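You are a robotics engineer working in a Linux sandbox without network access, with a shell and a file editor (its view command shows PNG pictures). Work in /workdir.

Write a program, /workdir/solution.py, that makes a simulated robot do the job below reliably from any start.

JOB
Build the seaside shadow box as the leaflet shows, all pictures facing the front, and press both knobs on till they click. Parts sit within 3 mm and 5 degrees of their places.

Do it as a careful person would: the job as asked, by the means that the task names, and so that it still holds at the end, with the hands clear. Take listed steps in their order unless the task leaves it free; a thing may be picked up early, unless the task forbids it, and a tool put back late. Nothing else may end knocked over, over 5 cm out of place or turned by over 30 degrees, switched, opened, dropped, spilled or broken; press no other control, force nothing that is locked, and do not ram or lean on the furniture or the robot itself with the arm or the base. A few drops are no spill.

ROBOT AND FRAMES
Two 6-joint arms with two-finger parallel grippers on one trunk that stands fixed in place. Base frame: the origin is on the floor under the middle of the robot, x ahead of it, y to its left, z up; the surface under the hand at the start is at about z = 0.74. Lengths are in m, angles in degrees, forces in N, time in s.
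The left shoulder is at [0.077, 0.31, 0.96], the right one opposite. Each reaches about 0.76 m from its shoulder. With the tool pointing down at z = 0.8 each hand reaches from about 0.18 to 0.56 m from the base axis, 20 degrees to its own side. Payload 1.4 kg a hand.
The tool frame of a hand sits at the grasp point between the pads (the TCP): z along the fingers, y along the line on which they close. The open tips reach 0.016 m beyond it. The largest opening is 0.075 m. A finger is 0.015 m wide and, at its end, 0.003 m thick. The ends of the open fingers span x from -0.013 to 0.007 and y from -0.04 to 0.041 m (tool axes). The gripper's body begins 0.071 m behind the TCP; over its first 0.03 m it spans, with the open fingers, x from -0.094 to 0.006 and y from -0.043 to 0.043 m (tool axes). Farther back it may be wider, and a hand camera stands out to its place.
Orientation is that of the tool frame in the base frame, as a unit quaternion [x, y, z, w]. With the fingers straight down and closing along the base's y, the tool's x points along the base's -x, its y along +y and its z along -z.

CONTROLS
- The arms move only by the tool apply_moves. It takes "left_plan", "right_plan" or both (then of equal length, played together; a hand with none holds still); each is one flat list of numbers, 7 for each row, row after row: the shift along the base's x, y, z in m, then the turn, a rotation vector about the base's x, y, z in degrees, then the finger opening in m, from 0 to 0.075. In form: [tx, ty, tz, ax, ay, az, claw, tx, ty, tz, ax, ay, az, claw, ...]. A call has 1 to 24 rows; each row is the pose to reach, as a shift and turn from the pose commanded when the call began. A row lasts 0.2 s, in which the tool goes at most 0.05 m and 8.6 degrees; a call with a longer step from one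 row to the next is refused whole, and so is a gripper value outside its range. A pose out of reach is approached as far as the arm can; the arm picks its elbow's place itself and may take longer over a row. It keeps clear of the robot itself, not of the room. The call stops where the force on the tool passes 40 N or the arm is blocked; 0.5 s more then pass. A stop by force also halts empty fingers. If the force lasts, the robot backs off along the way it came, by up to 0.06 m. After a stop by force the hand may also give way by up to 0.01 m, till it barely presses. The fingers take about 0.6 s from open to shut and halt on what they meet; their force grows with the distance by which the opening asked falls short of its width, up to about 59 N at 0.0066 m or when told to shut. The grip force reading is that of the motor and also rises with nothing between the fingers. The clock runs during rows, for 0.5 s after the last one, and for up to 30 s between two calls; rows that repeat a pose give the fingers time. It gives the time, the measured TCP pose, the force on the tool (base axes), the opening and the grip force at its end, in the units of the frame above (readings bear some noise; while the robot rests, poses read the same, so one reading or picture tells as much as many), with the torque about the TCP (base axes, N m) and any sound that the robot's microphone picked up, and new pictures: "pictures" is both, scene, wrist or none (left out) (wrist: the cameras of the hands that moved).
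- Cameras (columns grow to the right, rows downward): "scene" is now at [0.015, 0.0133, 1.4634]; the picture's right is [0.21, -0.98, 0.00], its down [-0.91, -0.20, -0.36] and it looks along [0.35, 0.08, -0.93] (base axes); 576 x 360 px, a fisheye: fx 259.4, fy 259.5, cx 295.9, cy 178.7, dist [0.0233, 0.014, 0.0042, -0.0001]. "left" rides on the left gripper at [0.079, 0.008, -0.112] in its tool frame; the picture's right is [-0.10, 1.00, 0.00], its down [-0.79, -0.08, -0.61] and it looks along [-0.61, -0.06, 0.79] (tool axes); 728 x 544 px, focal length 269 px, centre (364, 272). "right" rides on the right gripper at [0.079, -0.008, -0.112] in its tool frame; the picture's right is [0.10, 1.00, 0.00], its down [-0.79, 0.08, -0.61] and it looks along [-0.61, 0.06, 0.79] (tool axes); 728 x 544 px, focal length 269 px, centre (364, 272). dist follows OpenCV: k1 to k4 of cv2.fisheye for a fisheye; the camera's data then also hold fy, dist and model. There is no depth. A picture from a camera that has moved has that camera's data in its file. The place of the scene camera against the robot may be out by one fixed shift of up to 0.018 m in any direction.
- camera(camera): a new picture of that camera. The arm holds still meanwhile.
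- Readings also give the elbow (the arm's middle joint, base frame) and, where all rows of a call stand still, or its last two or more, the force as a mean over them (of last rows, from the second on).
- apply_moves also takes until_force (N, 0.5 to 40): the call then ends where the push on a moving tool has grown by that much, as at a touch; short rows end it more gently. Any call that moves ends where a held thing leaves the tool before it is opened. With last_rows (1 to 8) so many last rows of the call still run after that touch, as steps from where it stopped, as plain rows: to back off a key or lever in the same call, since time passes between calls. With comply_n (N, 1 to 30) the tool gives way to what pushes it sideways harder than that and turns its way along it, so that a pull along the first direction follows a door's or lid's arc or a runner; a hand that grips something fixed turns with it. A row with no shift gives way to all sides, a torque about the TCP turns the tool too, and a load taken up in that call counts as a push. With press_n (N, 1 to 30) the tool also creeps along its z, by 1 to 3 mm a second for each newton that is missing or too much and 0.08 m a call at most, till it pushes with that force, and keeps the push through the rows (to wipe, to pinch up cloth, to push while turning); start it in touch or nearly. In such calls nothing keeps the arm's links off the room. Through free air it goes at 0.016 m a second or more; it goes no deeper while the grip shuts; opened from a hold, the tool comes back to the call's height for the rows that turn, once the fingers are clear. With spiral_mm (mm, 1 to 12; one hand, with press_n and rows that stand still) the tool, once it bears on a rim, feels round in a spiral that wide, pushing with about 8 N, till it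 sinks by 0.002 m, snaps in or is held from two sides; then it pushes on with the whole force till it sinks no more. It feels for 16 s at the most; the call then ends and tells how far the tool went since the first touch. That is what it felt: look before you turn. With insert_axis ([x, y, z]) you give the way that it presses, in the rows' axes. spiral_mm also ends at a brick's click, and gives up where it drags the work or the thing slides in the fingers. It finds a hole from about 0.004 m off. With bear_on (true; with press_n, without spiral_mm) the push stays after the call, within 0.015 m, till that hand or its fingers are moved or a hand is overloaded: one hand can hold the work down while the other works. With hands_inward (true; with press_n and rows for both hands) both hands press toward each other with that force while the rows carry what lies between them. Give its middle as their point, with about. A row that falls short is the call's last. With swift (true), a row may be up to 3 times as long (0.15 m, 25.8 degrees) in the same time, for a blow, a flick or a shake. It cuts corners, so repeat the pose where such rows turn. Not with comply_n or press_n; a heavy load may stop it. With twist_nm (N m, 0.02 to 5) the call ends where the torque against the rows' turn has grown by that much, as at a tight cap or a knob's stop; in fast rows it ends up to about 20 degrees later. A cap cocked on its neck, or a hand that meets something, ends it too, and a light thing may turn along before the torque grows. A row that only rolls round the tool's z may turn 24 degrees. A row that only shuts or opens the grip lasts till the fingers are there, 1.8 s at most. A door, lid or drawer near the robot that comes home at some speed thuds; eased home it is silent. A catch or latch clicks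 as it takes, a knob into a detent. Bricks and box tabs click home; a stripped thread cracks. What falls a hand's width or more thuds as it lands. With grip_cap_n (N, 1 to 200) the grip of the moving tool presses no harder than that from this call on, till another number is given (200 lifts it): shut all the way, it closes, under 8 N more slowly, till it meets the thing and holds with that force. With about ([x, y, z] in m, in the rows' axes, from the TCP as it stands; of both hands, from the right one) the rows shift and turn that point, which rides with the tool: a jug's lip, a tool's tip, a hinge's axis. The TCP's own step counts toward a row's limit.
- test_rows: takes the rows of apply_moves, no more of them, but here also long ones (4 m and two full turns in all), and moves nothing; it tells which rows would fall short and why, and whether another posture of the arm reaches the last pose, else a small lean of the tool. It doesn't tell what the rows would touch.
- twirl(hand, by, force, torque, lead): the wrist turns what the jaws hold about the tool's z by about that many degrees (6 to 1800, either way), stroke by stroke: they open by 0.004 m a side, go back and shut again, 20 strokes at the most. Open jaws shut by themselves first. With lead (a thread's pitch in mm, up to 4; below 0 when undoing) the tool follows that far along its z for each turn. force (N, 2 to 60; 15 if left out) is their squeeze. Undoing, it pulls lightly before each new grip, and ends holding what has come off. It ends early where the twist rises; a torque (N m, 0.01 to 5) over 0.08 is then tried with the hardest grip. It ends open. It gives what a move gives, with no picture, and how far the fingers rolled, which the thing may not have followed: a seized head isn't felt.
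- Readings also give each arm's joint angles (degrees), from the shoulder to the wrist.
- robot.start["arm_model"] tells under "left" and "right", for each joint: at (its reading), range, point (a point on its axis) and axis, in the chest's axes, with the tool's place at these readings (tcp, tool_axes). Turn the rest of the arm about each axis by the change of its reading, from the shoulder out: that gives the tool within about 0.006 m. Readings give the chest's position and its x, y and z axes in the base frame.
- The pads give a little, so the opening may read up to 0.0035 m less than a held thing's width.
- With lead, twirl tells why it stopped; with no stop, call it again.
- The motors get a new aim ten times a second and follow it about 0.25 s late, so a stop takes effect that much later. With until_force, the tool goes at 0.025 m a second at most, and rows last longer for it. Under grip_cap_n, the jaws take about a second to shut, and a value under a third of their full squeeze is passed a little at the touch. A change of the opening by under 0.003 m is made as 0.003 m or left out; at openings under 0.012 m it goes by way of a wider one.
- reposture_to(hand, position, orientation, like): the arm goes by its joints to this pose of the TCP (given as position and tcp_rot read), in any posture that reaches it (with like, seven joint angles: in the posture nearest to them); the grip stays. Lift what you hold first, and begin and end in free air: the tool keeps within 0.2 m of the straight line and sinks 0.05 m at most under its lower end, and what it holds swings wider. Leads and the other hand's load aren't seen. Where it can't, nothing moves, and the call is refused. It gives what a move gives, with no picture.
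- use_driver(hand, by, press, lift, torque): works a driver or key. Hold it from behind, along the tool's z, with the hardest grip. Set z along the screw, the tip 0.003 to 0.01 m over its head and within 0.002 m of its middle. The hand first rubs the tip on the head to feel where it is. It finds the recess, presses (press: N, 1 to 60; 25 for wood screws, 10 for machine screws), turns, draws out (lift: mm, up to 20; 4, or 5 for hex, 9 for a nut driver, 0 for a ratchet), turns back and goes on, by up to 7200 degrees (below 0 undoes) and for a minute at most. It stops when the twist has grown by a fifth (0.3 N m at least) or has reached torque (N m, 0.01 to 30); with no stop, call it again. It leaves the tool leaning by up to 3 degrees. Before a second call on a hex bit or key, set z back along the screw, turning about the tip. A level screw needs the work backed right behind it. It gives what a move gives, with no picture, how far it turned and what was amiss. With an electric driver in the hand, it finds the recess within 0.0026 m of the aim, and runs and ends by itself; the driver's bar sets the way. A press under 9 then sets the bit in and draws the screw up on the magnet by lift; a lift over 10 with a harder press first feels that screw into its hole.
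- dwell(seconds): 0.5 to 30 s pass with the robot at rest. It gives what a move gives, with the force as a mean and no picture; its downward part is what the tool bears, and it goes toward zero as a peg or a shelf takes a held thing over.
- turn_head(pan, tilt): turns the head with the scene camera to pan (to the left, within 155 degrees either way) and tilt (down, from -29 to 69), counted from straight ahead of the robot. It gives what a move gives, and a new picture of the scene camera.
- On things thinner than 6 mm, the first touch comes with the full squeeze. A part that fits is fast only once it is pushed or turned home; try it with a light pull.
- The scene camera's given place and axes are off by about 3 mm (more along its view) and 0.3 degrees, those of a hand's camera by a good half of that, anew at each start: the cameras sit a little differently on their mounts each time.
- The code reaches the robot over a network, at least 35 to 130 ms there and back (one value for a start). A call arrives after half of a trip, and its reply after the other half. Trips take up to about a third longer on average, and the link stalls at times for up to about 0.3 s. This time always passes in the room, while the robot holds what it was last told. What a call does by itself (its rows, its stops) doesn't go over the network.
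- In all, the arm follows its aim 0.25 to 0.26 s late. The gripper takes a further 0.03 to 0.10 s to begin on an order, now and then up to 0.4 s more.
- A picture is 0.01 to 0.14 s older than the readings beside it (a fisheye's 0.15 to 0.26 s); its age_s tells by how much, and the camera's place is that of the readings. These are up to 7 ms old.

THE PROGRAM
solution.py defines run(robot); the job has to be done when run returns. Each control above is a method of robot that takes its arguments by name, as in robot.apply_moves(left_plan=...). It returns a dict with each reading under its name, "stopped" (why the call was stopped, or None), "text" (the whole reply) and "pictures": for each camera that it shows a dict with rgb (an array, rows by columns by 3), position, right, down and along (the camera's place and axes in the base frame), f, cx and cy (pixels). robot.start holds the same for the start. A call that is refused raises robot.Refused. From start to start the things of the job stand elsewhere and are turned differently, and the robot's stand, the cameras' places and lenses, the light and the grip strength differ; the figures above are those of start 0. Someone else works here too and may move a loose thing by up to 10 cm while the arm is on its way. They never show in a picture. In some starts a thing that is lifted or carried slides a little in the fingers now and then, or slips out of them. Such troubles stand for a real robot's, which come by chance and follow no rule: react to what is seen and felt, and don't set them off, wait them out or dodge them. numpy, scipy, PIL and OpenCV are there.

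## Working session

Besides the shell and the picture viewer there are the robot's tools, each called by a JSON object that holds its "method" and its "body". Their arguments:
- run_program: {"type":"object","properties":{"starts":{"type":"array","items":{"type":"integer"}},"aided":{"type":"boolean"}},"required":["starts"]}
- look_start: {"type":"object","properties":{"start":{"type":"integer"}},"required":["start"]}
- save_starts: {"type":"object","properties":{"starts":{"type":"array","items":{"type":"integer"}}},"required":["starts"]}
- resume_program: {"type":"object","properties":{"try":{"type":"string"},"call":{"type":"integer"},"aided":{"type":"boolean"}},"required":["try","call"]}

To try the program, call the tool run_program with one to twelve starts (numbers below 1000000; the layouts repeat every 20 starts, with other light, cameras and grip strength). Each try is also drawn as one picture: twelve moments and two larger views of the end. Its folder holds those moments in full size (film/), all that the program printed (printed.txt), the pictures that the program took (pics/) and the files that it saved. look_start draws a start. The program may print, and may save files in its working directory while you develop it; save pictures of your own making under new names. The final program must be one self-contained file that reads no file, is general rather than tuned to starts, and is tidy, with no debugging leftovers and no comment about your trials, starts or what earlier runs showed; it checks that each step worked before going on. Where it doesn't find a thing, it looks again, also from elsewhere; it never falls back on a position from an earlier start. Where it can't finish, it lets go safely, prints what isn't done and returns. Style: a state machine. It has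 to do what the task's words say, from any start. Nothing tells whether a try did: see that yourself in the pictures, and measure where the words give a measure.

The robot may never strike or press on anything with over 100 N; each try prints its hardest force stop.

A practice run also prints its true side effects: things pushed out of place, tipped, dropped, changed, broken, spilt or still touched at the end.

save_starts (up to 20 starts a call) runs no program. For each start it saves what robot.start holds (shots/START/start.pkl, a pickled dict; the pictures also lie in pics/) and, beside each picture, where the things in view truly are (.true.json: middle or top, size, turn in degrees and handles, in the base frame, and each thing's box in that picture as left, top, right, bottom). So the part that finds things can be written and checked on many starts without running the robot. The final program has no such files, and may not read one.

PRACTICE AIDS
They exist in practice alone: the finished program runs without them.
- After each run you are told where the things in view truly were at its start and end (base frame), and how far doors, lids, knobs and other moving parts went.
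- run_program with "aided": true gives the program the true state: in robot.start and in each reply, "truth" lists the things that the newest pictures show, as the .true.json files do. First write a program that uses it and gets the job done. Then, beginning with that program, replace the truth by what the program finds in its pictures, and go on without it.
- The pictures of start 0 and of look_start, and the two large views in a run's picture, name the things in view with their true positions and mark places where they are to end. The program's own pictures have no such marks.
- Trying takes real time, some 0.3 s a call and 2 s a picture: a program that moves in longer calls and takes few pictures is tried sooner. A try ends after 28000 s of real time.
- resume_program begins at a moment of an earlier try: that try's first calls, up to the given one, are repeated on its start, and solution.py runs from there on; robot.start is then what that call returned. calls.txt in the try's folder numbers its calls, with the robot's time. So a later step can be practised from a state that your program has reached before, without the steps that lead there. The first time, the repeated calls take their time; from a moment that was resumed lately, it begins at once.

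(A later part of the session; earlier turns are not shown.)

```bash
cd /workdir && cat src/50_belief.py src/55_view.py
```

```text
# ---------------------------------------------------------------------------
# The belief: where everything is, and how surely (one Kalman filter)
# ---------------------------------------------------------------------------
def sigmas(mm, degrees):
    """Standard deviations of a step, from shifts in mm and turns in degrees (one for all, or one per axis)."""
    return np.r_[np.broadcast_to(mm, 3) * MM, np.radians(np.broadcast_to(degrees, 3))]


def flat(mm, degrees):
    """Standard deviations for a thing that stands on a level surface."""
    return sigmas((mm, mm, 0.1), (0.03, 0.03, degrees))


class Thing:
    """Anything with a pose against a parent (None for the base frame)."""

    def __init__(self, name, mesh, parent, local):
        self.name, self.mesh, self.parent, self.local = name, mesh, parent, local
        self.slopes, self.span = np.eye(6), None

    def pose(self):
        return self.local if self.parent is None else self.parent.pose() @ self.local

    def item(self):
        return self.mesh, self.pose()

    def advance(self, step):
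        self.local = self.local @ nudge(step)

    def rides_on(self, other):
        return self is other or (self.parent is not None and self.parent.rides_on(other))


class Joints(Thing):
    """The tool's pose as the motors read it, corrected by an offset for each joint."""

    def __init__(self, chain):
        super().__init__("joints", None, None, np.eye(4))
        self.chain, self.offsets = chain, np.zeros(6)
        self.reading, self.angles, self.places = chain.tool, chain.rest, None

    def advance(self, step):
        self.offsets = self.offsets + np.degrees(step)
        self.local, self.places, self.slopes = self.chain.forward(self.angles + self.offsets)

    def read(self, reading):
        self.reading, self.angles = reading, self.chain.solve(reading)[0]
        self.advance(np.zeros(6))


class Belief:
    """The things, and the joint covariance of a small step of each against its parent."""

    def __init__(self):
        self.things, self.spread = [], np.zeros((0, 0))

    def add(self, thing, sigma):
        size = len(self.spread)
        thing.span, self.spread = slice(size, size + 6), np.pad(self.spread, (0, 6))
        self.things.append(thing)
        self.loosen(thing, sigma)
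        return thing

    def loosen(self, thing, sigma, about=np.eye(4)):
        """The thing may have moved by so much, about a frame given in its own."""
        root = adjoint(about) * sigma
        self.spread[thing.span, thing.span] += root @ root.T

    def fade(self, thing, share, sigma):
        """Keeps only a share of what is known of the thing's step."""
        self.spread[thing.span] *= share
        self.spread[:, thing.span] *= share
        self.loosen(thing, sigma * np.sqrt(1 - share ** 2))

    def put(self, thing, parent, local, sigma):
        thing.parent, thing.local = parent, local
        self.fade(thing, 0, sigma)

    def slopes(self, thing):
        """The thing's step, in its own frame, for a unit of each unknown."""
        result, back, link = np.zeros((6, len(self.spread))), inverse(thing.pose()), thing
        while link is not None:
            result[:, link.span] = adjoint(back @ link.pose()) @ link.slopes
            link = link.parent
        return result

    def slopes_from(self, viewer, thing):
        """The thing's step against a viewer, in the viewer's frame."""
        return adjoint(inverse(viewer.pose()) @ thing.pose()) @ self.slopes(thing) - self.slopes(viewer)

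    def attach(self, thing, parent):
        """From now on the thing rides on another parent."""
        before, place = self.slopes(thing), thing.pose()
        thing.parent, thing.local = parent, place if parent is None else inverse(parent.pose()) @ place
        change = np.eye(len(self.spread))
        change[thing.span] += before - self.slopes(thing)
        self.spread = change @ self.spread @ change.T

    def gain(self, rows, noise):
        return self.spread @ rows.T @ np.linalg.inv(rows @ self.spread @ rows.T + np.diag(np.square(noise)))

    def tell(self, rows, surprise, noise):
        """Takes in a measurement: rows times the unknowns are surprise, give or take noise."""
        gain = self.gain(rows, noise)
        self.advance(gain @ surprise)
        self.spread = self.spread - gain @ rows @ self.spread

    def advance(self, step):
        for thing in self.things:
            thing.advance(step[thing.span])

    def state(self):
        return self.spread.copy(), [dict(vars(thing)) for thing in self.things]

    def restore(self, state):
        self.spread = state[0].copy()
        for thing, values in zip(self.things, state[1]):
            vars(thing).update(values)


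# ---------------------------------------------------------------------------
# Seeing: fitting the belief to one picture, and searching it for a thing
# ---------------------------------------------------------------------------
class Match:
    """How well a thing's edges lay on a picture: the number of points, and the share that agreed."""

    def __init__(self, agreement=()):
        self.count = len(agreement)
        self.share = float(np.mean(agreement)) if self.count else 0.0
        self.seen = self.count >= 10 and self.share >= 0.4
        self.missing = self.count >= 20 and not self.seen


class View:
    """One picture, the camera that took it, and a function that lists the items that may hide parts of it."""

    def __init__(self, belief, picture, camera, screens=list):
        self.belief, self.picture, self.camera, self.screens = belief, picture, camera, screens

    def corners(self, thing):
        """Some of the thing's corners that lie in the picture, in the camera's frame."""
        lens, corners = self.picture.lens, thing.mesh.packed().corners
        points = apply(inverse(self.camera.pose()) @ thing.pose(), corners[::1 + len(corners) // 60])
        pixels = lens.project(points)
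        return points[(points[:, 2] > 0.03) & (pixels >= 0).all(1) & (pixels < (lens.width, lens.height)).all(1)]

    def doubt(self, thing):
        """How many pixels the thing may be off in the picture (one standard deviation)."""
        points, moves = self.corners(thing), self.belief.slopes_from(self.camera, thing)
        if not len(points):
            return 0.0
        spread = moves @ self.belief.spread @ moves.T
        rows = [pixel_slopes(points, axis, self.picture.lens.f) for axis in np.eye(2)]
        return np.sqrt(max(((slopes @ spread) * slopes).sum(1).mean() for slopes in rows))

    def rough_step(self, things):
        """A first step that lays the things roughly on the picture, all together."""
        lens, camera = self.picture.lens, self.camera.pose()
        moves = self.belief.slopes_from(self.camera, things[0])
        most = 2.5 * np.degrees(np.sqrt(moves[5] @ self.belief.spread @ moves[5]))
        reach, items, tries = min(3 * self.doubt(things[0]), 90), [thing.item() for thing in things], []
        for roll in 2.5 * np.arange(-int(most / 2.5), int(most / 2.5) + 1):
            found = slide(self.picture, camera @ turn("z", roll), items, (), (), reach)
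            if found:
                tries.append((*found, roll))
        if not tries:
            return np.zeros(len(self.belief.spread))
        _, pixels, middle, roll = max(tries, key=lambda found: found[0])
        before = apply(turn("z", roll), middle)
        rows = np.vstack([pixel_slopes(before, np.eye(2), lens.f), np.eye(6)[5]]) @ moves
        surprise = np.r_[(lens.project(middle) - lens.project(before))[0] + pixels, -np.radians(roll)]
        return self.belief.gain(rows, (1, 1, np.radians(1))) @ surprise

    def study(self, things, others=(), doubt=None):
        """Fits the belief to the things' edges, the first thing being the main one. Gives each thing's Match."""
        belief, matches = self.belief, {thing: Match() for thing in things}
        things = [thing for thing in things if len(self.corners(thing))]
        if not things:
            return matches
        before, prior = belief.state(), np.linalg.inv(belief.spread)
        step, information = np.zeros(len(prior)), 0
        if doubt is None:
            doubt = self.doubt(things[0])
            if doubt > 5:
                step = self.rough_step([thing for thing in things if not thing.rides_on(self.camera.parent)] or things)
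        levels = [(4, 4), (2, 4), (2, 3), (1, 3), (1, 2)] if doubt > 2.5 else [(2, 4), (1, 3), (1, 2)]
        for shrink, reach in levels:
            belief.restore(before)
            belief.advance(step)
            camera = self.camera.pose()
            edges = Edges(self.picture, camera, [thing.item() for thing in things],
                          [thing.item() for thing in others], self.screens(), shrink, reach)
            if not edges.count:
                continue
            maps = np.array([belief.slopes_from(self.camera, thing) for thing in things])
            blurs = [self.blur(inverse(camera) @ thing.pose()) for thing in things]
            result = edges.solve(maps, blurs, prior, step, [True] * len(things))
            if (shrink, reach) == levels[-1]:
                matches.update({thing: Match(result[2][edges.item == k]) for k, thing in enumerate(things)})
                result = edges.solve(maps, blurs, prior, step, [matches[thing].seen for thing in things])
                information = result[1]
            step = result[0]
        belief.restore(before)
        if any(match.seen for match in matches.values()):
            belief.advance(step)
            belief.spread = np.linalg.inv(prior + information)
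        return matches

    def blur(self, place):
        """The spread of a thing's pose that one picture leaves, for faults of the lens and of the model."""
        root = adjoint(place) * sigmas(0.1 + 0.25 * np.linalg.norm(place[:3, 3]) / self.picture.lens.f / MM, 0.08)
        return root @ root.T

    def on_level(self, pixels, z):
        """Where the rays through the pixels meet a height."""
        camera = self.camera.pose()
        rays = self.picture.lens.rays(pixels) @ camera[:3, :3].T
        return camera[:3, 3] + rays * ((z - camera[2, 3]) / np.minimum(rays[:, 2], -0.05))[:, None]

    def slid(self, things, guess, distance, shrink):
        """The best match of the things when the first is slid over its level from a guess: score and pose."""
        camera, lens = self.camera.pose(), self.picture.lens
        move = guess @ inverse(things[0].pose())
        reach = min(distance * lens.f / np.linalg.norm(guess[:3, 3] - camera[:3, 3]), 120)
        found = slide(self.picture, camera, [(thing.mesh, move @ thing.pose()) for thing in things], (), (), reach, shrink)
        if not found:
            return -1.0, guess
        middle = apply(camera, found[2])
        return found[0], shift(*self.on_level(lens.project(found[2]) + found[1], middle[2])[0] - middle) @ guess

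    def search(self, things, guesses, distance, sigma, others=(), keep=4):
        """Seeks the first thing, with those riding on it, within a distance of the guessed poses.

        If it is found the belief takes it in. Gives its Match.
        """
        belief, thing = self.belief, things[0]
        size = np.ptp(thing.mesh.packed().corners, axis=0).max()
        span = size * self.picture.lens.f / np.linalg.norm(guesses[0][:3, 3] - self.camera.pose()[:3, 3]) if guesses else 0
        shrink = 4 if span > 200 else 2 if span > 50 else 1
        ranked = sorted((self.slid(things, guess, distance, shrink) for guess in guesses), key=lambda pair: -pair[0])
        ranked = sorted((self.slid(things, guess, 0.02, max(shrink // 2, 1)) for _, guess in ranked[:3 * keep]),
                        key=lambda pair: -pair[0])
        before, tried = belief.state(), []
        best = 0, Match(), before
        for _, guess in ranked:
            if len(tried) < keep and all(np.greater(gap(guess, other), (0.01, 8)).any() for other in tried):
                tried.append(guess)
                belief.restore(before)
                belief.put(thing, None, guess, sigma)
                matches = self.study(things, others, doubt=3 if shrink > 2 else 0)
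                merit = np.average([match.share for match in matches.values()],
                                   weights=[match.count + 1e-9 for match in matches.values()])
                if matches[thing].seen and merit > best[0]:
                    best = merit, matches[thing], belief.state()
        belief.restore(best[2])
        return best[1]

    def red_spots(self, z, diameter):
        """The places, on a level, of red patches of about that size."""
        rgb = cv2.GaussianBlur(self.picture.rgb, (0, 0), 0.7).astype(np.float32)
        red = (rgb[..., 0] > 1.75 * rgb[..., 1] + 8) & (rgb[..., 0] > 1.6 * rgb[..., 2] + 8)
        count, _, stats, middles = cv2.connectedComponentsWithStats(red.astype(np.uint8))
        if count < 2:
            return []
        places, camera = self.on_level(middles[1:], z), self.camera.pose()
        across = diameter * self.picture.lens.f / ((places - camera[:3, 3]) @ camera[:3, 2])
        fill = stats[1:, cv2.CC_STAT_AREA] / across ** 2
        return list(places[(fill > 0.2) & (fill < 2.6)])
```

```bash
cd /workdir && cat src/60_arm.py src/65_kit.py
```

```text
# ---------------------------------------------------------------------------
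# Moving an arm
# ---------------------------------------------------------------------------
class Trouble(Exception):
    """A step did not work out."""


class Obstacles:
    """The bounding boxes of some (mesh, pose) items."""
    FAR = 0.04

    def __init__(self, items):
        solids = [(inverse(T @ middle), half) for mesh, T in items for middle, half in mesh.solids]
        self.frames = np.array([frame for frame, _ in solids]).reshape(-1, 4, 4)
        self.halves = np.array([half for _, half in solids]).reshape(-1, 3)

    def distances(self, points, chosen=slice(None)):
        frames = self.frames[chosen]
        beyond = np.abs(points @ frames[:, :3, :3].transpose(0, 2, 1) + frames[:, None, :3, 3]) - self.halves[chosen, None]
        return np.linalg.norm(np.maximum(beyond, 0), axis=2) + np.minimum(beyond.max(2), 0)

    def clearance(self, T, probes):
        """The least gap, up to FAR, between the boxes and balls (x, y, z, radius) given in the frame T."""
        points = apply(T, probes[:, :3])
        low, high = points.min(0), points.max(0)
        frames = self.frames
        middles = -(frames[:, None, :3, 3] @ frames[:, :3, :3])[:, 0]
        extents = (self.halves[:, None] @ np.abs(frames[:, :3, :3]))[:, 0] + self.FAR + probes[:, 3].max()
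        near = ((middles + extents > low) & (middles - extents < high)).all(1)
        return min((self.distances(points, near) - probes[:, 3]).min(initial=self.FAR), self.FAR)


class Arm:
    """One arm. All poses that it is given are true ones, as the belief has them."""
    OFFSETS = np.radians([0.5, 0.7, 0.7, 3, 3, 4])
    SLACK = sigmas(1.2, 0.35)
    FRICTION = np.array([0.13, 0.5, 0.2, 0.15, 0.24, 0.18])
    SCATTER, LEAST_STEP = np.radians([0.1, 0.14, 0.18, 0.16, 0.12, 0.13]), 0.06
    STIFFNESS = np.radians([80, 80, 80, 11, 10, 10])

    def __init__(self, robot, belief, side):
        self.robot, self.belief, self.side, self.chain = robot, belief, side, Chain(robot.start, side)
        self.joints = belief.add(Joints(self.chain), self.OFFSETS)
        self.tool = belief.add(Thing("hand", None, self.joints, np.eye(4)), self.SLACK)
        self.note(robot.start)
        self.mount = inverse(self.joints.reading) @ camera_pose(robot.start["pictures"][side])
        self.camera = belief.add(Thing("camera", None, self.tool, self.mount), sigmas(1.5, 0.2))
        self.command, self.opening = self.joints.reading, self.width
        self.friction, self.sag = self.FRICTION, np.zeros(6)

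    def pose(self):
        return self.tool.pose()

    def items(self):
        return hand_items(self.pose(), self.width)

    def fingers(self):
        return Mesh().add(FINGER, shift(y=self.width / 2)).add(FINGER, MIRROR @ shift(y=self.width / 2))

    def links(self):
        """The forearm and the wrist, as rough bars."""
        bars = []
        for a, b in zip(self.joints.places[1:5], self.joints.places[2:6]):
            length = np.linalg.norm(b - a)
            axis = np.cross((0, 0, 1), b - a)
            lean = rotation(axis / (np.linalg.norm(axis) + 1e-9) * np.arccos((b - a)[2] / length))
            bars.append((Mesh().block((-42, 42), (-42, 42), (-30, length / MM + 30), CHARCOAL), pose(a, lean)))
        return bars

    def note(self, reply):
        """Takes in the readings of a reply. What was known of the arm's give fades as it moves."""
        side = self.side
        reading = pose(reply[side + "_position"], Rotation.from_quat(reply[side + "_tcp_rot"]).as_matrix())
        distance, angle = gap(reading, self.joints.reading)
        travel = distance / 0.25 + angle / 60
        share = np.exp(-travel)
        self.tool.local = nudge(share * step_of(self.tool.local))
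        self.belief.fade(self.tool, share, self.SLACK)
        self.belief.loosen(self.joints, self.OFFSETS * 0.03 * np.sqrt(travel))
        self.joints.read(reading)
        self.width, self.reply = reply[side + "_width"], reply

    def solve(self, poses):
        """Joint readings at which the tool truly has these poses, and the degrees to spare."""
        return self.chain.solve(np.asarray(poses) @ inverse(self.tool.local), self.joints.offsets)

    def place(self, angles):
        """The tool's true pose at these joint readings."""
        return self.chain.forward(angles + self.joints.offsets)[0] @ self.tool.local

    def send(self, commands, opening=None, rest=1, pace=0.03, **options):
        """Plays commanded poses, with rows put between them as needed, and holds the last one for some rows."""
        self.opening = self.opening if opening is None else opening
        rows = []
        for a, b in zip([self.command, *commands], commands):
            count = max(1, int(np.ceil(max(np.divide(gap(a, b), (pace, 6))))))
            rows += [blend(a, b, (k + 1) / count) for k in range(count)]
        rows += [rows[-1] if rows else self.command] * rest
        for first in range(0, len(rows), 22):
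            chunk, origin = rows[first:first + 22], self.command
            plan = [[*(T[:3, 3] - origin[:3, 3]), *np.degrees(rotation_vector(T[:3, :3] @ origin[:3, :3].T)), self.opening]
                    for T in chunk]
            reply = self.robot.apply_moves(**{self.side + "_plan": np.ravel(plan).tolist()}, **options)
            self.note(reply)
            self.command = chunk[-1]
            if reply["stopped"] or "out of reach" in reply["text"]:
                self.command = self.joints.reading
                raise Trouble(f"the {self.side} arm was stopped: {reply['stopped'] or 'out of reach'}")

    def drive(self, path, free=True, **options):
        """Goes through joint readings, commanding each joint ahead by as much as its friction holds it back.

        A joint that is to stay is commanded to the middle of its friction band. In free air, the
        error that remains tells how wide the bands are and where they lie.
        """
        reached, ways, commands = self.joints.angles, np.zeros(6), []
        for angles in path:
            moving = np.abs(angles - reached) > self.LEAST_STEP
            ways = np.where(moving, np.sign(angles - reached), ways)
            reached = np.where(moving, angles, reached)
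            aim = np.clip(reached + self.sag + ways * self.friction, *(self.chain.limits + (0.5, -0.5)).T)
            commands.append(self.chain.forward(aim)[0])
        self.send(commands, **options)
        if free:
            short = np.clip(reached - self.joints.angles, -0.4, 0.4) * np.abs(ways)
            self.sag = np.clip(self.sag + 0.3 * short, -0.8, 0.8)
            self.friction = np.clip(self.friction + 0.1 * short * ways, 0.5 * self.FRICTION, 2 * self.FRICTION)

    def glide(self, poses, pace=0.01, **options):
        """Goes straight from pose to pose."""
        path = []
        for a, b in zip([self.pose(), *poses], poses):
            count = max(1, int(np.ceil(max(np.divide(gap(a, b), (pace, 4))))))
            path += [blend(a, b, (k + 1) / count) for k in range(count)]
        self.drive(self.solve(path)[0], **options)

    def rise(self, height, **options):
        self.glide([shift(z=height) @ self.pose()], **options)

    def error(self, goal, point):
        """The step that would bring a point of the tool to the goal, and that point's step for a radian of each joint.

        Both are given in level axes: along the fingers' faces, across them, and up.
        """
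        here, along = self.pose(), np.cross(goal[:3, 1], (0, 0, 1))
        along /= np.linalg.norm(along)
        axes = np.array([along, np.cross((0, 0, 1), along), (0, 0, 1)])
        step = np.r_[axes @ (apply(goal, point) - apply(here, point)), axes @ rotation_vector(goal[:3, :3] @ here[:3, :3].T)]
        return step, adjoint(inverse(pose(apply(here, point), axes.T)) @ self.joints.pose()) @ self.joints.slopes

    def step_to(self, goal, point, tolerance, **options):
        """One small move toward the goal. As each joint that moves adds some scatter, only the useful ones do."""
        step, slopes = self.error(goal, point)
        step, slopes, best = step / tolerance, slopes / tolerance[:, None], (np.inf, None)
        for used in list(itertools.product((0, 1), repeat=6))[1:]:
            change = np.linalg.lstsq(slopes * used, step, rcond=None)[0]
            change *= np.degrees(np.abs(change)) > self.LEAST_STEP
            scatter = (slopes * self.SCATTER * (change != 0)) ** 2
            cost = ((step - slopes @ change) ** 2).sum() + 0.5 * scatter.sum() + 1e3 * (not change.any())
            best = min(best, (cost, np.degrees(change)), key=lambda option: option[0])
        self.drive([self.joints.angles + best[1]], **options)

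    def settle(self, goal, point, tolerance, tries=8):
        """Corrects the arm until a point of the tool is within a tolerance of where it would be at the goal."""
        for _ in range(tries):
            if (np.abs(self.error(goal, point)[0]) < tolerance).all():
                return
            self.step_to(goal, point, tolerance)

    def push(self, newtons, point):
        """Presses straight down at a point of the tool, by deflecting the soft joints."""
        force = self.pose()[:3, :3].T @ (0, 0, -newtons)
        lead = self.joints.slopes.T @ np.r_[force, np.cross(point, force)] / self.STIFFNESS
        aim = self.joints.angles + self.sag + lead + np.clip(lead, -self.friction, self.friction)
        self.send([self.chain.forward(aim)[0]], rest=3, pace=0.008)

    def jaws(self, opening, **options):
        self.send([], opening, rest=4, **options)

    def route(self, goal, obstacles, probes, room=0.022):
        """Joint readings along a clear way to the goal, or None. The way may rise and draw in at either end."""
        def corners(end):
            inward = (self.chain.points[0] - end[:3, 3]) * (1, 1, 0)
            inward /= np.linalg.norm(inward)
            needed, found = min(obstacles.clearance(end, probes) - 1.5 * MM, room), []
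            for lift, pull in itertools.product((0, 0.03, 0.06, 0.1, 0.15), (0, 0.04, 0.09)):
                shares = np.linspace(0, 1, 2 + int((lift + pull) / 0.015))
                path = self.solve([shift(*inward * pull * share ** 2 + (0, 0, lift * share)) @ end for share in shares])[0]
                path = np.clip(path, *(self.chain.limits + (1, -1)).T)
                gaps = [obstacles.clearance(self.place(angles), probes) for angles in path]
                if min(gaps) >= needed:
                    found.append((lift + 1.3 * pull + 10 * max(room - gaps[-1], 0), list(path), gaps[-1] - 1.5 * MM))
            return found

        def crossing(a, b, gaps):
            ends = self.place(a), self.place(b)
            distance, angle = gap(*ends)
            path = np.linspace(a, b, 2 + int(max(distance / 0.02, angle / 5, np.abs(b - a).max() / 5)))
            for T in map(self.place, path):
                if obstacles.clearance(T, probes) < min(room, *(near + 0.1 * gap(T, end)[0] for near, end in zip(gaps, ends))):
                    return None
            return list(path)

        pairs = itertools.product(corners(self.pose()), corners(goal))
        for (_, first, near), (_, last, far) in sorted(pairs, key=lambda pair: pair[0][0] + pair[1][0]):
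            middle = crossing(first[-1], last[-1], (near, far))
            if middle:
                return first[1:] + middle + last[::-1]
        return None


# ---------------------------------------------------------------------------
# The things of the job, and the ways to hold them
# ---------------------------------------------------------------------------
PINCH = np.array([1.4 * MM, 0, FINGER_TIP])


def at(x, y, z=0.0, yaw=0.0):
    """A level pose, given in mm and degrees."""
    return shift(x * MM, y * MM, z * MM) @ turn("z", yaw)


def grips_at(place, offsets=(0,), leans=(0,), yaws=(0, 180)):
    """Tool poses that pinch across a place's y with the fingertips, each with how awkward it is."""
    return [(place @ at(offset, 0, 0, yaw) @ turn("y", lean) @ DOWN @ shift(*-PINCH), 0.07 * abs(lean) + 0.02 * abs(offset))
            for offset in offsets for lean in leans for yaw in yaws]


class Part(Thing):
    """A thing to be built in.

    seat is its pose in the box, and turns are the yaws under which it looks the same. entry is how far
    above the seat it meets its socket, grooves or pins, and depth how deep it stands in its holder.
    """

    def __init__(self, name, mesh, side, grips, thickness, seat, entry, depth=0.0, turns=(0,)):
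        super().__init__(name, mesh, None, np.eye(4))
        self.side, self.seat, self.turns = side, seat, [turn("z", yaw) for yaw in turns]
        self.thickness, self.entry, self.depth = thickness * MM, entry * MM, depth * MM
        self.height = mesh.packed().corners[:, 2].max()
        self.skin = np.pad(mesh.skin(), ((0, 0), (0, 1)))
        self.fit = sigmas((0.5, 0.5, 1.5), (1.0, 0.7, min(np.degrees(MM / np.ptp(self.skin[:, 0])), 2)))
        body, own = hand_probes(0), Obstacles([(mesh, np.eye(4))])
        self.grips = [(grip, cost) for grip, cost in grips if own.clearance(grip, body[body[:, 3] > 0]) > 0.012]
        self.board = self.holder = None


IN_SLOT = sigmas((0.25, 0.2, 0.15), (1.0, 0.15, 0.3))
LOOSE = sigmas((10, 10, 6), (5, 5, 8))


class Kit:
    """Everything on the table. The parts are listed in the leaflet's order."""

    def __init__(self, belief):
        self.belief, self.parts, self.found = belief, [], []
        self.box, self.leaflet = self.add("box", box_mesh()), self.add("leaflet", leaflet_mesh())
        leans = (0, 15, -15, 30, -30, 45, -45)
        slots = [(holder, length, 9.5) for _, length, holder, _, _, _ in CUTOUTS.values()]
        slots += [(holder, 100, HOLDER_DEPTH) for holder in SIDE_HOLDERS]
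        long_slots = [(holder, 152, HOLDER_DEPTH) for holder in (SKY_HOLDER, PANE_HOLDER)]
        self.boards = {"left": self.add("cutout board", board_mesh(slots)),
                       "right": self.add("panel board", board_mesh(long_slots, RAILS))}

        for name, (mesh, _, holder, socket, height, reach) in CUTOUTS.items():
            grips = grips_at(at(0, 0, height), np.unique(np.linspace(-reach, reach, 7 if reach > 20 else 3)), leans[:5])
            self.stand(Part(name, mesh, "left", grips, 4, at(*socket, FLOOR_TOP), SOCKET_DEPTH, 9.5), holder)
        grooves, grips = POST_TOP - FLOOR_TOP, grips_at(at(0, 0, 72), (0, 20, -20), leans, (0,))
        for name, x, holder in zip(("left side panel", "right side panel"), (-82.4, 82.4), SIDE_HOLDERS):
            seat = at(x, 0, FLOOR_TOP, 90)
            self.stand(Part(name, side_mesh(), "left", grips, 4, seat, grooves, HOLDER_DEPTH, (0, 180)), holder)
        grips = grips_at(at(0, 0, 72), (0, 25, -25), leans)
        for name, mesh, y, holder in (("sky", sky_mesh(), 56.4, SKY_HOLDER), ("pane", pane_mesh(), -56.4, PANE_HOLDER)):
            self.stand(Part(name, mesh, "right", grips, 4, at(0, y, FLOOR_TOP), grooves, HOLDER_DEPTH), holder)
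        self.lid = Part("top frame", lid_mesh(), "right", grips_at(at(0, 0, 17), (0, 12, -12), leans[:5], (0,)), 14,
                        at(0, 0, POST_TOP), PIN_TOP - POST_TOP, turns=(0, 180))
        lid_top = POST_TOP + LID_THICKNESS
        self.knobs = [Part(name, knob_mesh(), "right", grips_at(at(0, 0, 5), (0,), leans[:3], (0,)), 18,
                           at(*pin, lid_top), PIN_TOP - lid_top, turns=range(0, 360, 30))
                      for name, pin in zip(("front knob", "back knob"), PINS)]
        self.parts += [belief.add(part, LOOSE) for part in (self.lid, *self.knobs)]

        posts = [at(80 * x, 54 * y, POST_TOP - 16, yaw) for x, y in rectangle(-1, 1, -1, 1) for yaw in (0, 90)]
        self.handles = {self.box: [(post, 16 * MM) for post in posts],
                        self.boards["left"]: [(at(*holder, BOARD_TOP + 3), 10.7 * MM) for holder, _, _ in slots],
                        self.boards["right"]: [(at(x, y, BOARD_TOP + 3, 90), 8 * MM) for x in RAILS for y in (-35, -85)]}

    def add(self, name, mesh):
        return self.belief.add(Thing(name, mesh, None, np.eye(4)), LOOSE)

    def stand(self, part, holder):
        part.board, part.holder = self.boards[part.side], at(*holder, BOARD_TOP)
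        part.parent, part.local = part.board, part.holder
        self.parts.append(self.belief.add(part, IN_SLOT))

    def with_riders(self, thing):
        return [thing] + [part for part in self.parts if part is not thing and part.rides_on(thing)]

    def things(self):
        """The things whose places are known."""
        return [thing for thing in (self.box, *self.boards.values(), self.leaflet, *self.parts)
                if any(thing.rides_on(other) for other in self.found)]

    def level(self, place):
        """The height of the surface, board or table, at a place."""
        for board in self.boards.values():
            if board in self.found and np.abs(apply(inverse(board.pose()), place)[:2]).max() < 0.14:
                return TABLE_Z + BOARD_TOP * MM
        return TABLE_Z

    def seek(self, view, thing, middle, distance):
        """Searches a picture for a thing within a distance of a place. Tells whether it was found."""
        things, upright = self.with_riders(thing), turn("z", -90)
        others = [other for other in self.things() if other not in things]
        if thing in self.knobs:
            spots = [spot for spot in view.red_spots(TABLE_Z + 0.018, 0.018)
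                     if np.hypot(*(spot - middle)[:2]) < distance and not self.crowded(spot, others)]
            guesses, reach, sigma = [shift(*spot[:2], self.level(spot)) for spot in spots], 0.005, flat(4, 0.1)
        else:
            if thing is self.lid:
                yaws, z, sigma = range(0, 180, 12), TABLE_Z + 0.012, LOOSE
            else:
                yaws, z, sigma = range(0, 360, 12) if thing is self.box else range(-15, 16, 5), TABLE_Z, flat(10, 8)
            spots = np.arange(-int(distance / 0.18), int(distance / 0.18) + 1) * 0.2
            guesses = [shift(middle[0], middle[1] + y, z) @ turn("z", yaw) @ upright for yaw in yaws for y in spots]
            reach = min(distance, 0.17)
        found = view.search(things, guesses, reach, sigma, others).seen
        if found and thing not in self.found:
            self.found.append(thing)
        return found

    def crowded(self, spot, others):
        """Whether a red patch there belongs to another knob or to a cutout."""
        return any(np.hypot(*(spot - thing.pose()[:3, 3])[:2]) < (0.012 if thing in self.knobs else 0.05)
                   for thing in others if thing in self.knobs or thing.name in CUTOUTS)
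```

```bash
cd /workdir && cat src/70_plan.py
```

```text
# ---------------------------------------------------------------------------
# Planning: grips, where the box should stand, and how to drag it there
# ---------------------------------------------------------------------------
ROBOT_AND_TABLE = (Mesh().block((100, 1200), (-900, 900), (640, TABLE_Z / MM), TABLE_COLOUR)
                   .block((-100, 155), (-490, 490), (700, 865), CHARCOAL).block((-60, 50), (-50, 50), (860, 1500), CHARCOAL)
                   .block((0, 120), (240, 360), (860, 1020), CHARCOAL).block((0, 120), (-360, -240), (860, 1020), CHARCOAL))
NEIGHBOURS = Mesh().block((190, 500), (-140, 200), (0, 110), WHITE)
PICK_GAP, RELEASE_GAP = 18 * MM, 8.5 * MM


def strain(clearance, spare, least=2.0):
    """The cost of a pose with so much clearance and so many degrees to spare; infinite if they are too few."""
    feasible = (np.asarray(clearance) > 1.5 * MM) & (spare > least)
    return np.where(feasible, 0.012 / np.maximum(clearance, MM) + 20 / np.maximum(spare, 1), np.inf)


def level_poses(x, y, yaw):
    """Poses on the table for arrays of places and headings."""
    x, y, yaw = np.broadcast_arrays(x, y, yaw)
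    poses = np.zeros(x.shape + (4, 4))
    poses[..., :3, :3] = spins(np.array([0, 0, 1.0]), np.radians(yaw))
    poses[..., 3] = np.stack([x, y, np.full(x.shape, TABLE_Z), np.ones(x.shape)], -1)
    return poses


def levelled(T):
    return level_poses(T[0, 3], T[1, 3], heading(T))


def with_load(part, held):
    """Probes of the hand and of a part that it holds at a pose."""
    return np.vstack([hand_probes(part.thickness), np.c_[apply(held, part.skin[:, :3]), part.skin[:, 3]]])


def way_in(part, tool, obstacles, held):
    """The clearance on the way down to a tool pose that seats a part, and the height at which that way starts."""
    probes, hand = with_load(part, held), hand_probes(part.thickness + RELEASE_GAP)
    height = part.entry + 0.014
    while height < 0.14 and obstacles.clearance(shift(z=height) @ tool, probes) < 0.014:
        height += 0.007
    return min(obstacles.clearance(shift(z=z) @ tool, hand) for z in np.arange(0, height, 0.02)), height


class Floor:
    """How far each place on the table is from the things that stand on it."""
    CELL, CORNER = 0.004, np.array([0.0, -0.9])

    def __init__(self, items, front):
        free = np.ones((450, 250), np.uint8)
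        for mesh, T in items:
            corners = (apply(T, mesh.packed().corners)[:, :2] - self.CORNER) / self.CELL
            cv2.fillConvexPoly(free, cv2.convexHull(np.rint(corners).astype(np.int32)), 0)
        free[:, :int(front / self.CELL)] = 0
        inside = cv2.distanceTransform(1 - free, cv2.DIST_L2, 5)
        self.field = (cv2.distanceTransform(free, cv2.DIST_L2, 5) - inside) * self.CELL

    def clearance(self, thing, poses):
        """The gap round the thing's footprint at each pose."""
        low, high = thing.mesh.packed().corners.min(0), thing.mesh.corners.max(0)
        ring = np.array(rectangle(low[0], high[0], low[1], high[1]))
        outline = np.vstack([np.linspace(a, b, 10, endpoint=False) for a, b in zip(ring, np.roll(ring, 1, 0))])
        points = outline @ np.swapaxes(poses[..., :2, :2], -1, -2) + poses[..., None, :2, 3]
        cells = np.clip(np.rint((points - self.CORNER) / self.CELL).astype(int), 0, (249, 449))
        return self.field[cells[..., 1], cells[..., 0]].min(-1)


class Planner:
    """Chooses poses that are within reach and clear of the room."""

    def __init__(self, kit, arms):
        self.kit, self.arms, self.seatings, self.homes = kit, arms, {}, {}

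    def obstacles(self, arm=None, without=()):
        """What a hand has to keep clear of; with an arm given, the other arm too."""
        items = [thing.item() for thing in self.kit.things() if thing not in without] + [(ROBOT_AND_TABLE, np.eye(4))]
        if self.homes:
            items.append((NEIGHBOURS, self.homes[self.kit.boards["right"]]))
        for other in self.arms.values():
            if arm is not None and other is not arm:
                items += other.items() + other.links()
        return Obstacles(items)

    def floor(self, mover):
        riders = self.kit.with_riders(mover)
        front = np.mean([apply(home, (0, -0.14, 0))[0] for home in self.homes.values()]) - 0.02
        return Floor([thing.item() for thing in self.kit.things() if thing not in riders], front * (mover is self.kit.box))

    def pick_options(self, part, move=np.eye(4), least=2.0):
        """For each grip, the cost of taking the part (moved, if a move is given), the grip to use, and the lift."""
        arm, obstacles, options = self.arms[part.side], self.obstacles(without=[part]), []
        hand = hand_probes(part.thickness + PICK_GAP)
        for grip, awkward in part.grips:
            lift = max(part.height - apply(grip, PINCH)[2], part.depth) + 0.016
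            best = np.inf, grip, lift
            for turned in part.turns:
                tools = [shift(z=z) @ part.pose() @ turned @ grip for z in (0, lift / 2, lift)]
                spare = arm.solve(move @ tools)[1].min()
                if spare > least:
                    cost = awkward + strain(min(obstacles.clearance(tool, hand) for tool in tools), spare)
                    best = min(best, (cost, turned @ grip, lift), key=lambda option: option[0])
            options.append(best)
        return options

    def seating(self, part):
        """For each grip and turn of the part: its number, the tool's poses in the box (down and up), and the clearance."""
        if part not in self.seatings:
            earlier = self.kit.parts[:self.kit.parts.index(part)]
            obstacles = Obstacles([(self.kit.box.mesh, np.eye(4))] + [(other.mesh, other.seat) for other in earlier])
            self.seatings[part] = []
            for (number, (grip, _)), turned in itertools.product(enumerate(part.grips), part.turns):
                tool = part.seat @ turned @ grip
                clearance, height = way_in(part, tool, obstacles, inverse(grip))
                if clearance > 1.5 * MM:
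                    self.seatings[part].append((number, np.array([tool, shift(z=height) @ tool]), clearance))
        return self.seatings[part]

    def build_costs(self, part, picks, boxes, least):
        """The cost of building the part in, for each grip (rows) and each pose of the box (columns)."""
        costs = np.full((len(picks), len(boxes)), np.inf)
        options = sorted(self.seating(part), key=lambda option: picks[option[0]] + 0.012 / option[2])
        for number, tools, clearance in options[:24]:
            if np.isfinite(picks[number]):
                spare = self.arms[part.side].solve(boxes[:, None] @ tools)[1].min(1)
                costs[number] = np.minimum(costs[number], picks[number] + strain(clearance, spare, least))
        return costs

    def seat_option(self, part, held):
        """The cost, the seat in the box and the height to start from, for a part held at a pose in the hand."""
        arm, obstacles, best = self.arms[part.side], self.obstacles(without=[part]), (np.inf, part.seat, 0)
        for turned in part.turns:
            tool = self.kit.box.pose() @ part.seat @ turned @ inverse(held)
            if arm.solve(tool)[1] > 1:
                clearance, height = way_in(part, tool, obstacles, held)
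                cost = strain(clearance + MM, arm.solve([tool, shift(z=height) @ tool])[1].min(), 1)
                best = min(best, (cost, part.seat @ turned, height), key=lambda option: option[0])
        return best

    def grip_for(self, part, options):
        """The best (grip, lift) with which the part can be both taken and built in as things stand, or None."""
        costs = self.build_costs(part, [option[0] for option in options], self.kit.box.pose()[None], 3)[:, 0]
        for number in np.argsort(costs)[:6]:
            _, grip, lift = options[number]
            if np.isfinite(costs[number]) and np.isfinite(self.seat_option(part, inverse(grip))[0]):
                return grip, lift
        return None

    def box_goal(self, parts, first_picks):
        """A pose of the box at which as many as can be of the next parts go in with ease, or None."""
        box, here = self.kit.box, self.kit.box.pose()
        grid = np.meshgrid(np.arange(0.24, 0.58, 0.02), np.arange(-0.3, 0.31, 0.02), np.arange(-180, 180, 15))
        boxes = level_poses(*(values.ravel() for values in grid))
        room = self.floor(box).clearance(box, boxes)
        behind = Floor([self.kit.leaflet.item()], 0).clearance(box, boxes)
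        yaws = np.abs(wrap(grid[2].ravel() - heading(here)))
        total = 0.06 / np.clip(room, MM, 0.05) + yaws / 60 + 8 * np.linalg.norm(boxes[:, :3, 3] - here[:3, 3], axis=1)
        alive, served = np.flatnonzero((room > 0.016) & (behind > 0.035)), 0
        for part in parts:
            picks = first_picks if not served else [option[0] for option in self.pick_options(part)]
            if np.isinf(min(picks)):
                picks = [3 * awkward for _, awkward in part.grips]
            for least in (6,) if served else (6, 4.5, 3.5):
                costs = self.build_costs(part, picks, boxes[alive], least).min(0)
                if np.isfinite(costs).any():
                    break
            else:
                break
            total[alive] += 0.4 * costs
            alive, served = alive[np.isfinite(costs)], served + 1
        return boxes[alive[total[alive].argmin()]] if served else None

    def board_goal(self, board, parts):
        """The pose, nearest to the present one, at which the parts on a board are in easy reach."""
        for pull in np.arange(0.02, 0.101, 0.01):
            goal = board.pose() @ shift(y=-pull)
            move = goal @ inverse(board.pose())
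            if all(np.isfinite(min(option[0] for option in self.pick_options(part, move, 7))) for part in parts):
                break
        return goal

    def track(self, thing, goal):
        """Level poses along which the thing slides to a goal with room around it."""
        start, floor = thing.pose(), self.floor(thing)
        a, b, arc = start[:2, 3], goal[:2, 3], wrap(heading(goal) - heading(start))
        offsets = np.stack(np.meshgrid(*[np.arange(-0.12, 0.121, 0.02)] * 2), -1).reshape(-1, 2)
        vias, shares, best = (a + b) / 2 + offsets, np.linspace(0, 3, 37), (np.inf, None)
        ends = floor.clearance(thing, np.array([start, goal]))
        needed = np.minimum(0.025, np.minimum(ends[0] + 0.015 * shares, ends[1] + 0.015 * shares[::-1]) - 0.004)
        pull = np.interp(shares, range(4), (0, 1, 1, 0))[:, None]
        places = np.where(shares[:, None] < 1.5, a, b) * (1 - pull) + vias[:, None] * pull
        for first, second in ((0.5, 0.5), (0.25, 0.75), (0, 1), (0, 0.5), (0.5, 1), (0, 0), (1, 1)):
            yaws = heading(start) + arc * np.interp(shares, range(4), (0, first, second, 1))
            poses = level_poses(places[..., 0], places[..., 1], yaws)
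            costs = (np.linalg.norm(vias - a, axis=1) + np.linalg.norm(vias - b, axis=1) + 0.1 * np.hypot(*offsets.T)
                     + 20 * np.maximum(needed - floor.clearance(thing, poses), 0).max(1))
            best = min(best, (costs.min(), poses[costs.argmin()]), key=lambda option: option[0])
        return best[1]

    def haul(self, thing, track):
        """How to drag a thing along as much of a track as can be: arm, grip, thickness, and number of poses."""
        riders = self.kit.with_riders(thing)
        holds = [(place, thickness, None, 0) for place, thickness in self.kit.handles[thing]]
        holds += [(part.local @ at(x, 0, 70), part.thickness, part, 4) for part in riders[1:]
                  if part.depth == HOLDER_DEPTH * MM for x in (0, 22, -22)]
        if self.kit.lid in riders and thing is self.kit.box:
            holds.append((self.kit.lid.local @ at(0, 0, 17), self.kit.lid.thickness, self.kit.lid, 8))
        room, best = self.obstacles(without=riders), (np.inf, None)
        for place, thickness, rider, extra in holds:
            own, hand = Obstacles([other.item() for other in riders if other is not rider]), hand_probes(thickness + PICK_GAP)
            for (grip, awkward), arm in itertools.product(grips_at(place, leans=(0, 20, -20)), self.arms.values()):
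                angles, spare = arm.solve(track @ grip)
                spare = np.minimum.accumulate(np.minimum(spare, arm.solve(shift(z=0.035) @ track @ grip)[1]))
                smooth = np.cumprod(np.abs(np.diff(angles, axis=0, prepend=angles[:1])).max(1) < 60) > 0
                count = int(((spare > 3) & smooth).sum())
                if count > 3 and 2 * (len(track) - count) < best[0]:
                    clearance = min([own.clearance(shift(z=z) @ thing.pose() @ grip, hand) for z in (0, 0.02)]
                                    + [room.clearance(T @ grip, hand) - 0.004 for T in track[:count:4]])
                    cost = 2 * (len(track) - count) + extra + awkward + strain(clearance, spare[count - 1])
                    best = min(best, (cost, (arm, grip, thickness, count)), key=lambda option: option[0])
        return best[1]

    def viewpoints(self, arm, point, distance, elevation, azimuths=None):
        """Tool poses from which the hand's camera sees a point beyond the fingertips, the best first."""
        if azimuths is None:
            azimuths = [np.degrees(np.arctan2(*(arm.chain.points[0] - point)[1::-1]))]
        obstacles, hand, found = self.obstacles(arm), hand_probes(arm.opening), []
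        for azimuth, aside, higher, farther, roll in itertools.product(
                azimuths, (0, 20, -20, 40, -40), (0, 12, -12), (0, 0.05, 0.1), (0, 35, -35)):
            camera = (shift(*point) @ turn("z", azimuth + aside) @ turn("y", -elevation - higher) @ shift(x=distance + farther)
                      @ pose(matrix=np.array([[0, 0, -1], [-1, 0, 0], [0, 1, 0.0]])) @ turn("z", roll) @ turn("x", -19))
            found.append((abs(aside) / 20 + abs(higher) / 15 + farther / 0.04 + abs(roll) / 60, camera @ inverse(arm.camera.local)))
        spare = arm.solve([tool for _, tool in found])[1]
        for (_, tool), enough in sorted(zip(found, spare > 5), key=lambda pair: pair[0][0]):
            if enough and obstacles.clearance(tool, hand) > 0.035:
                yield tool
```

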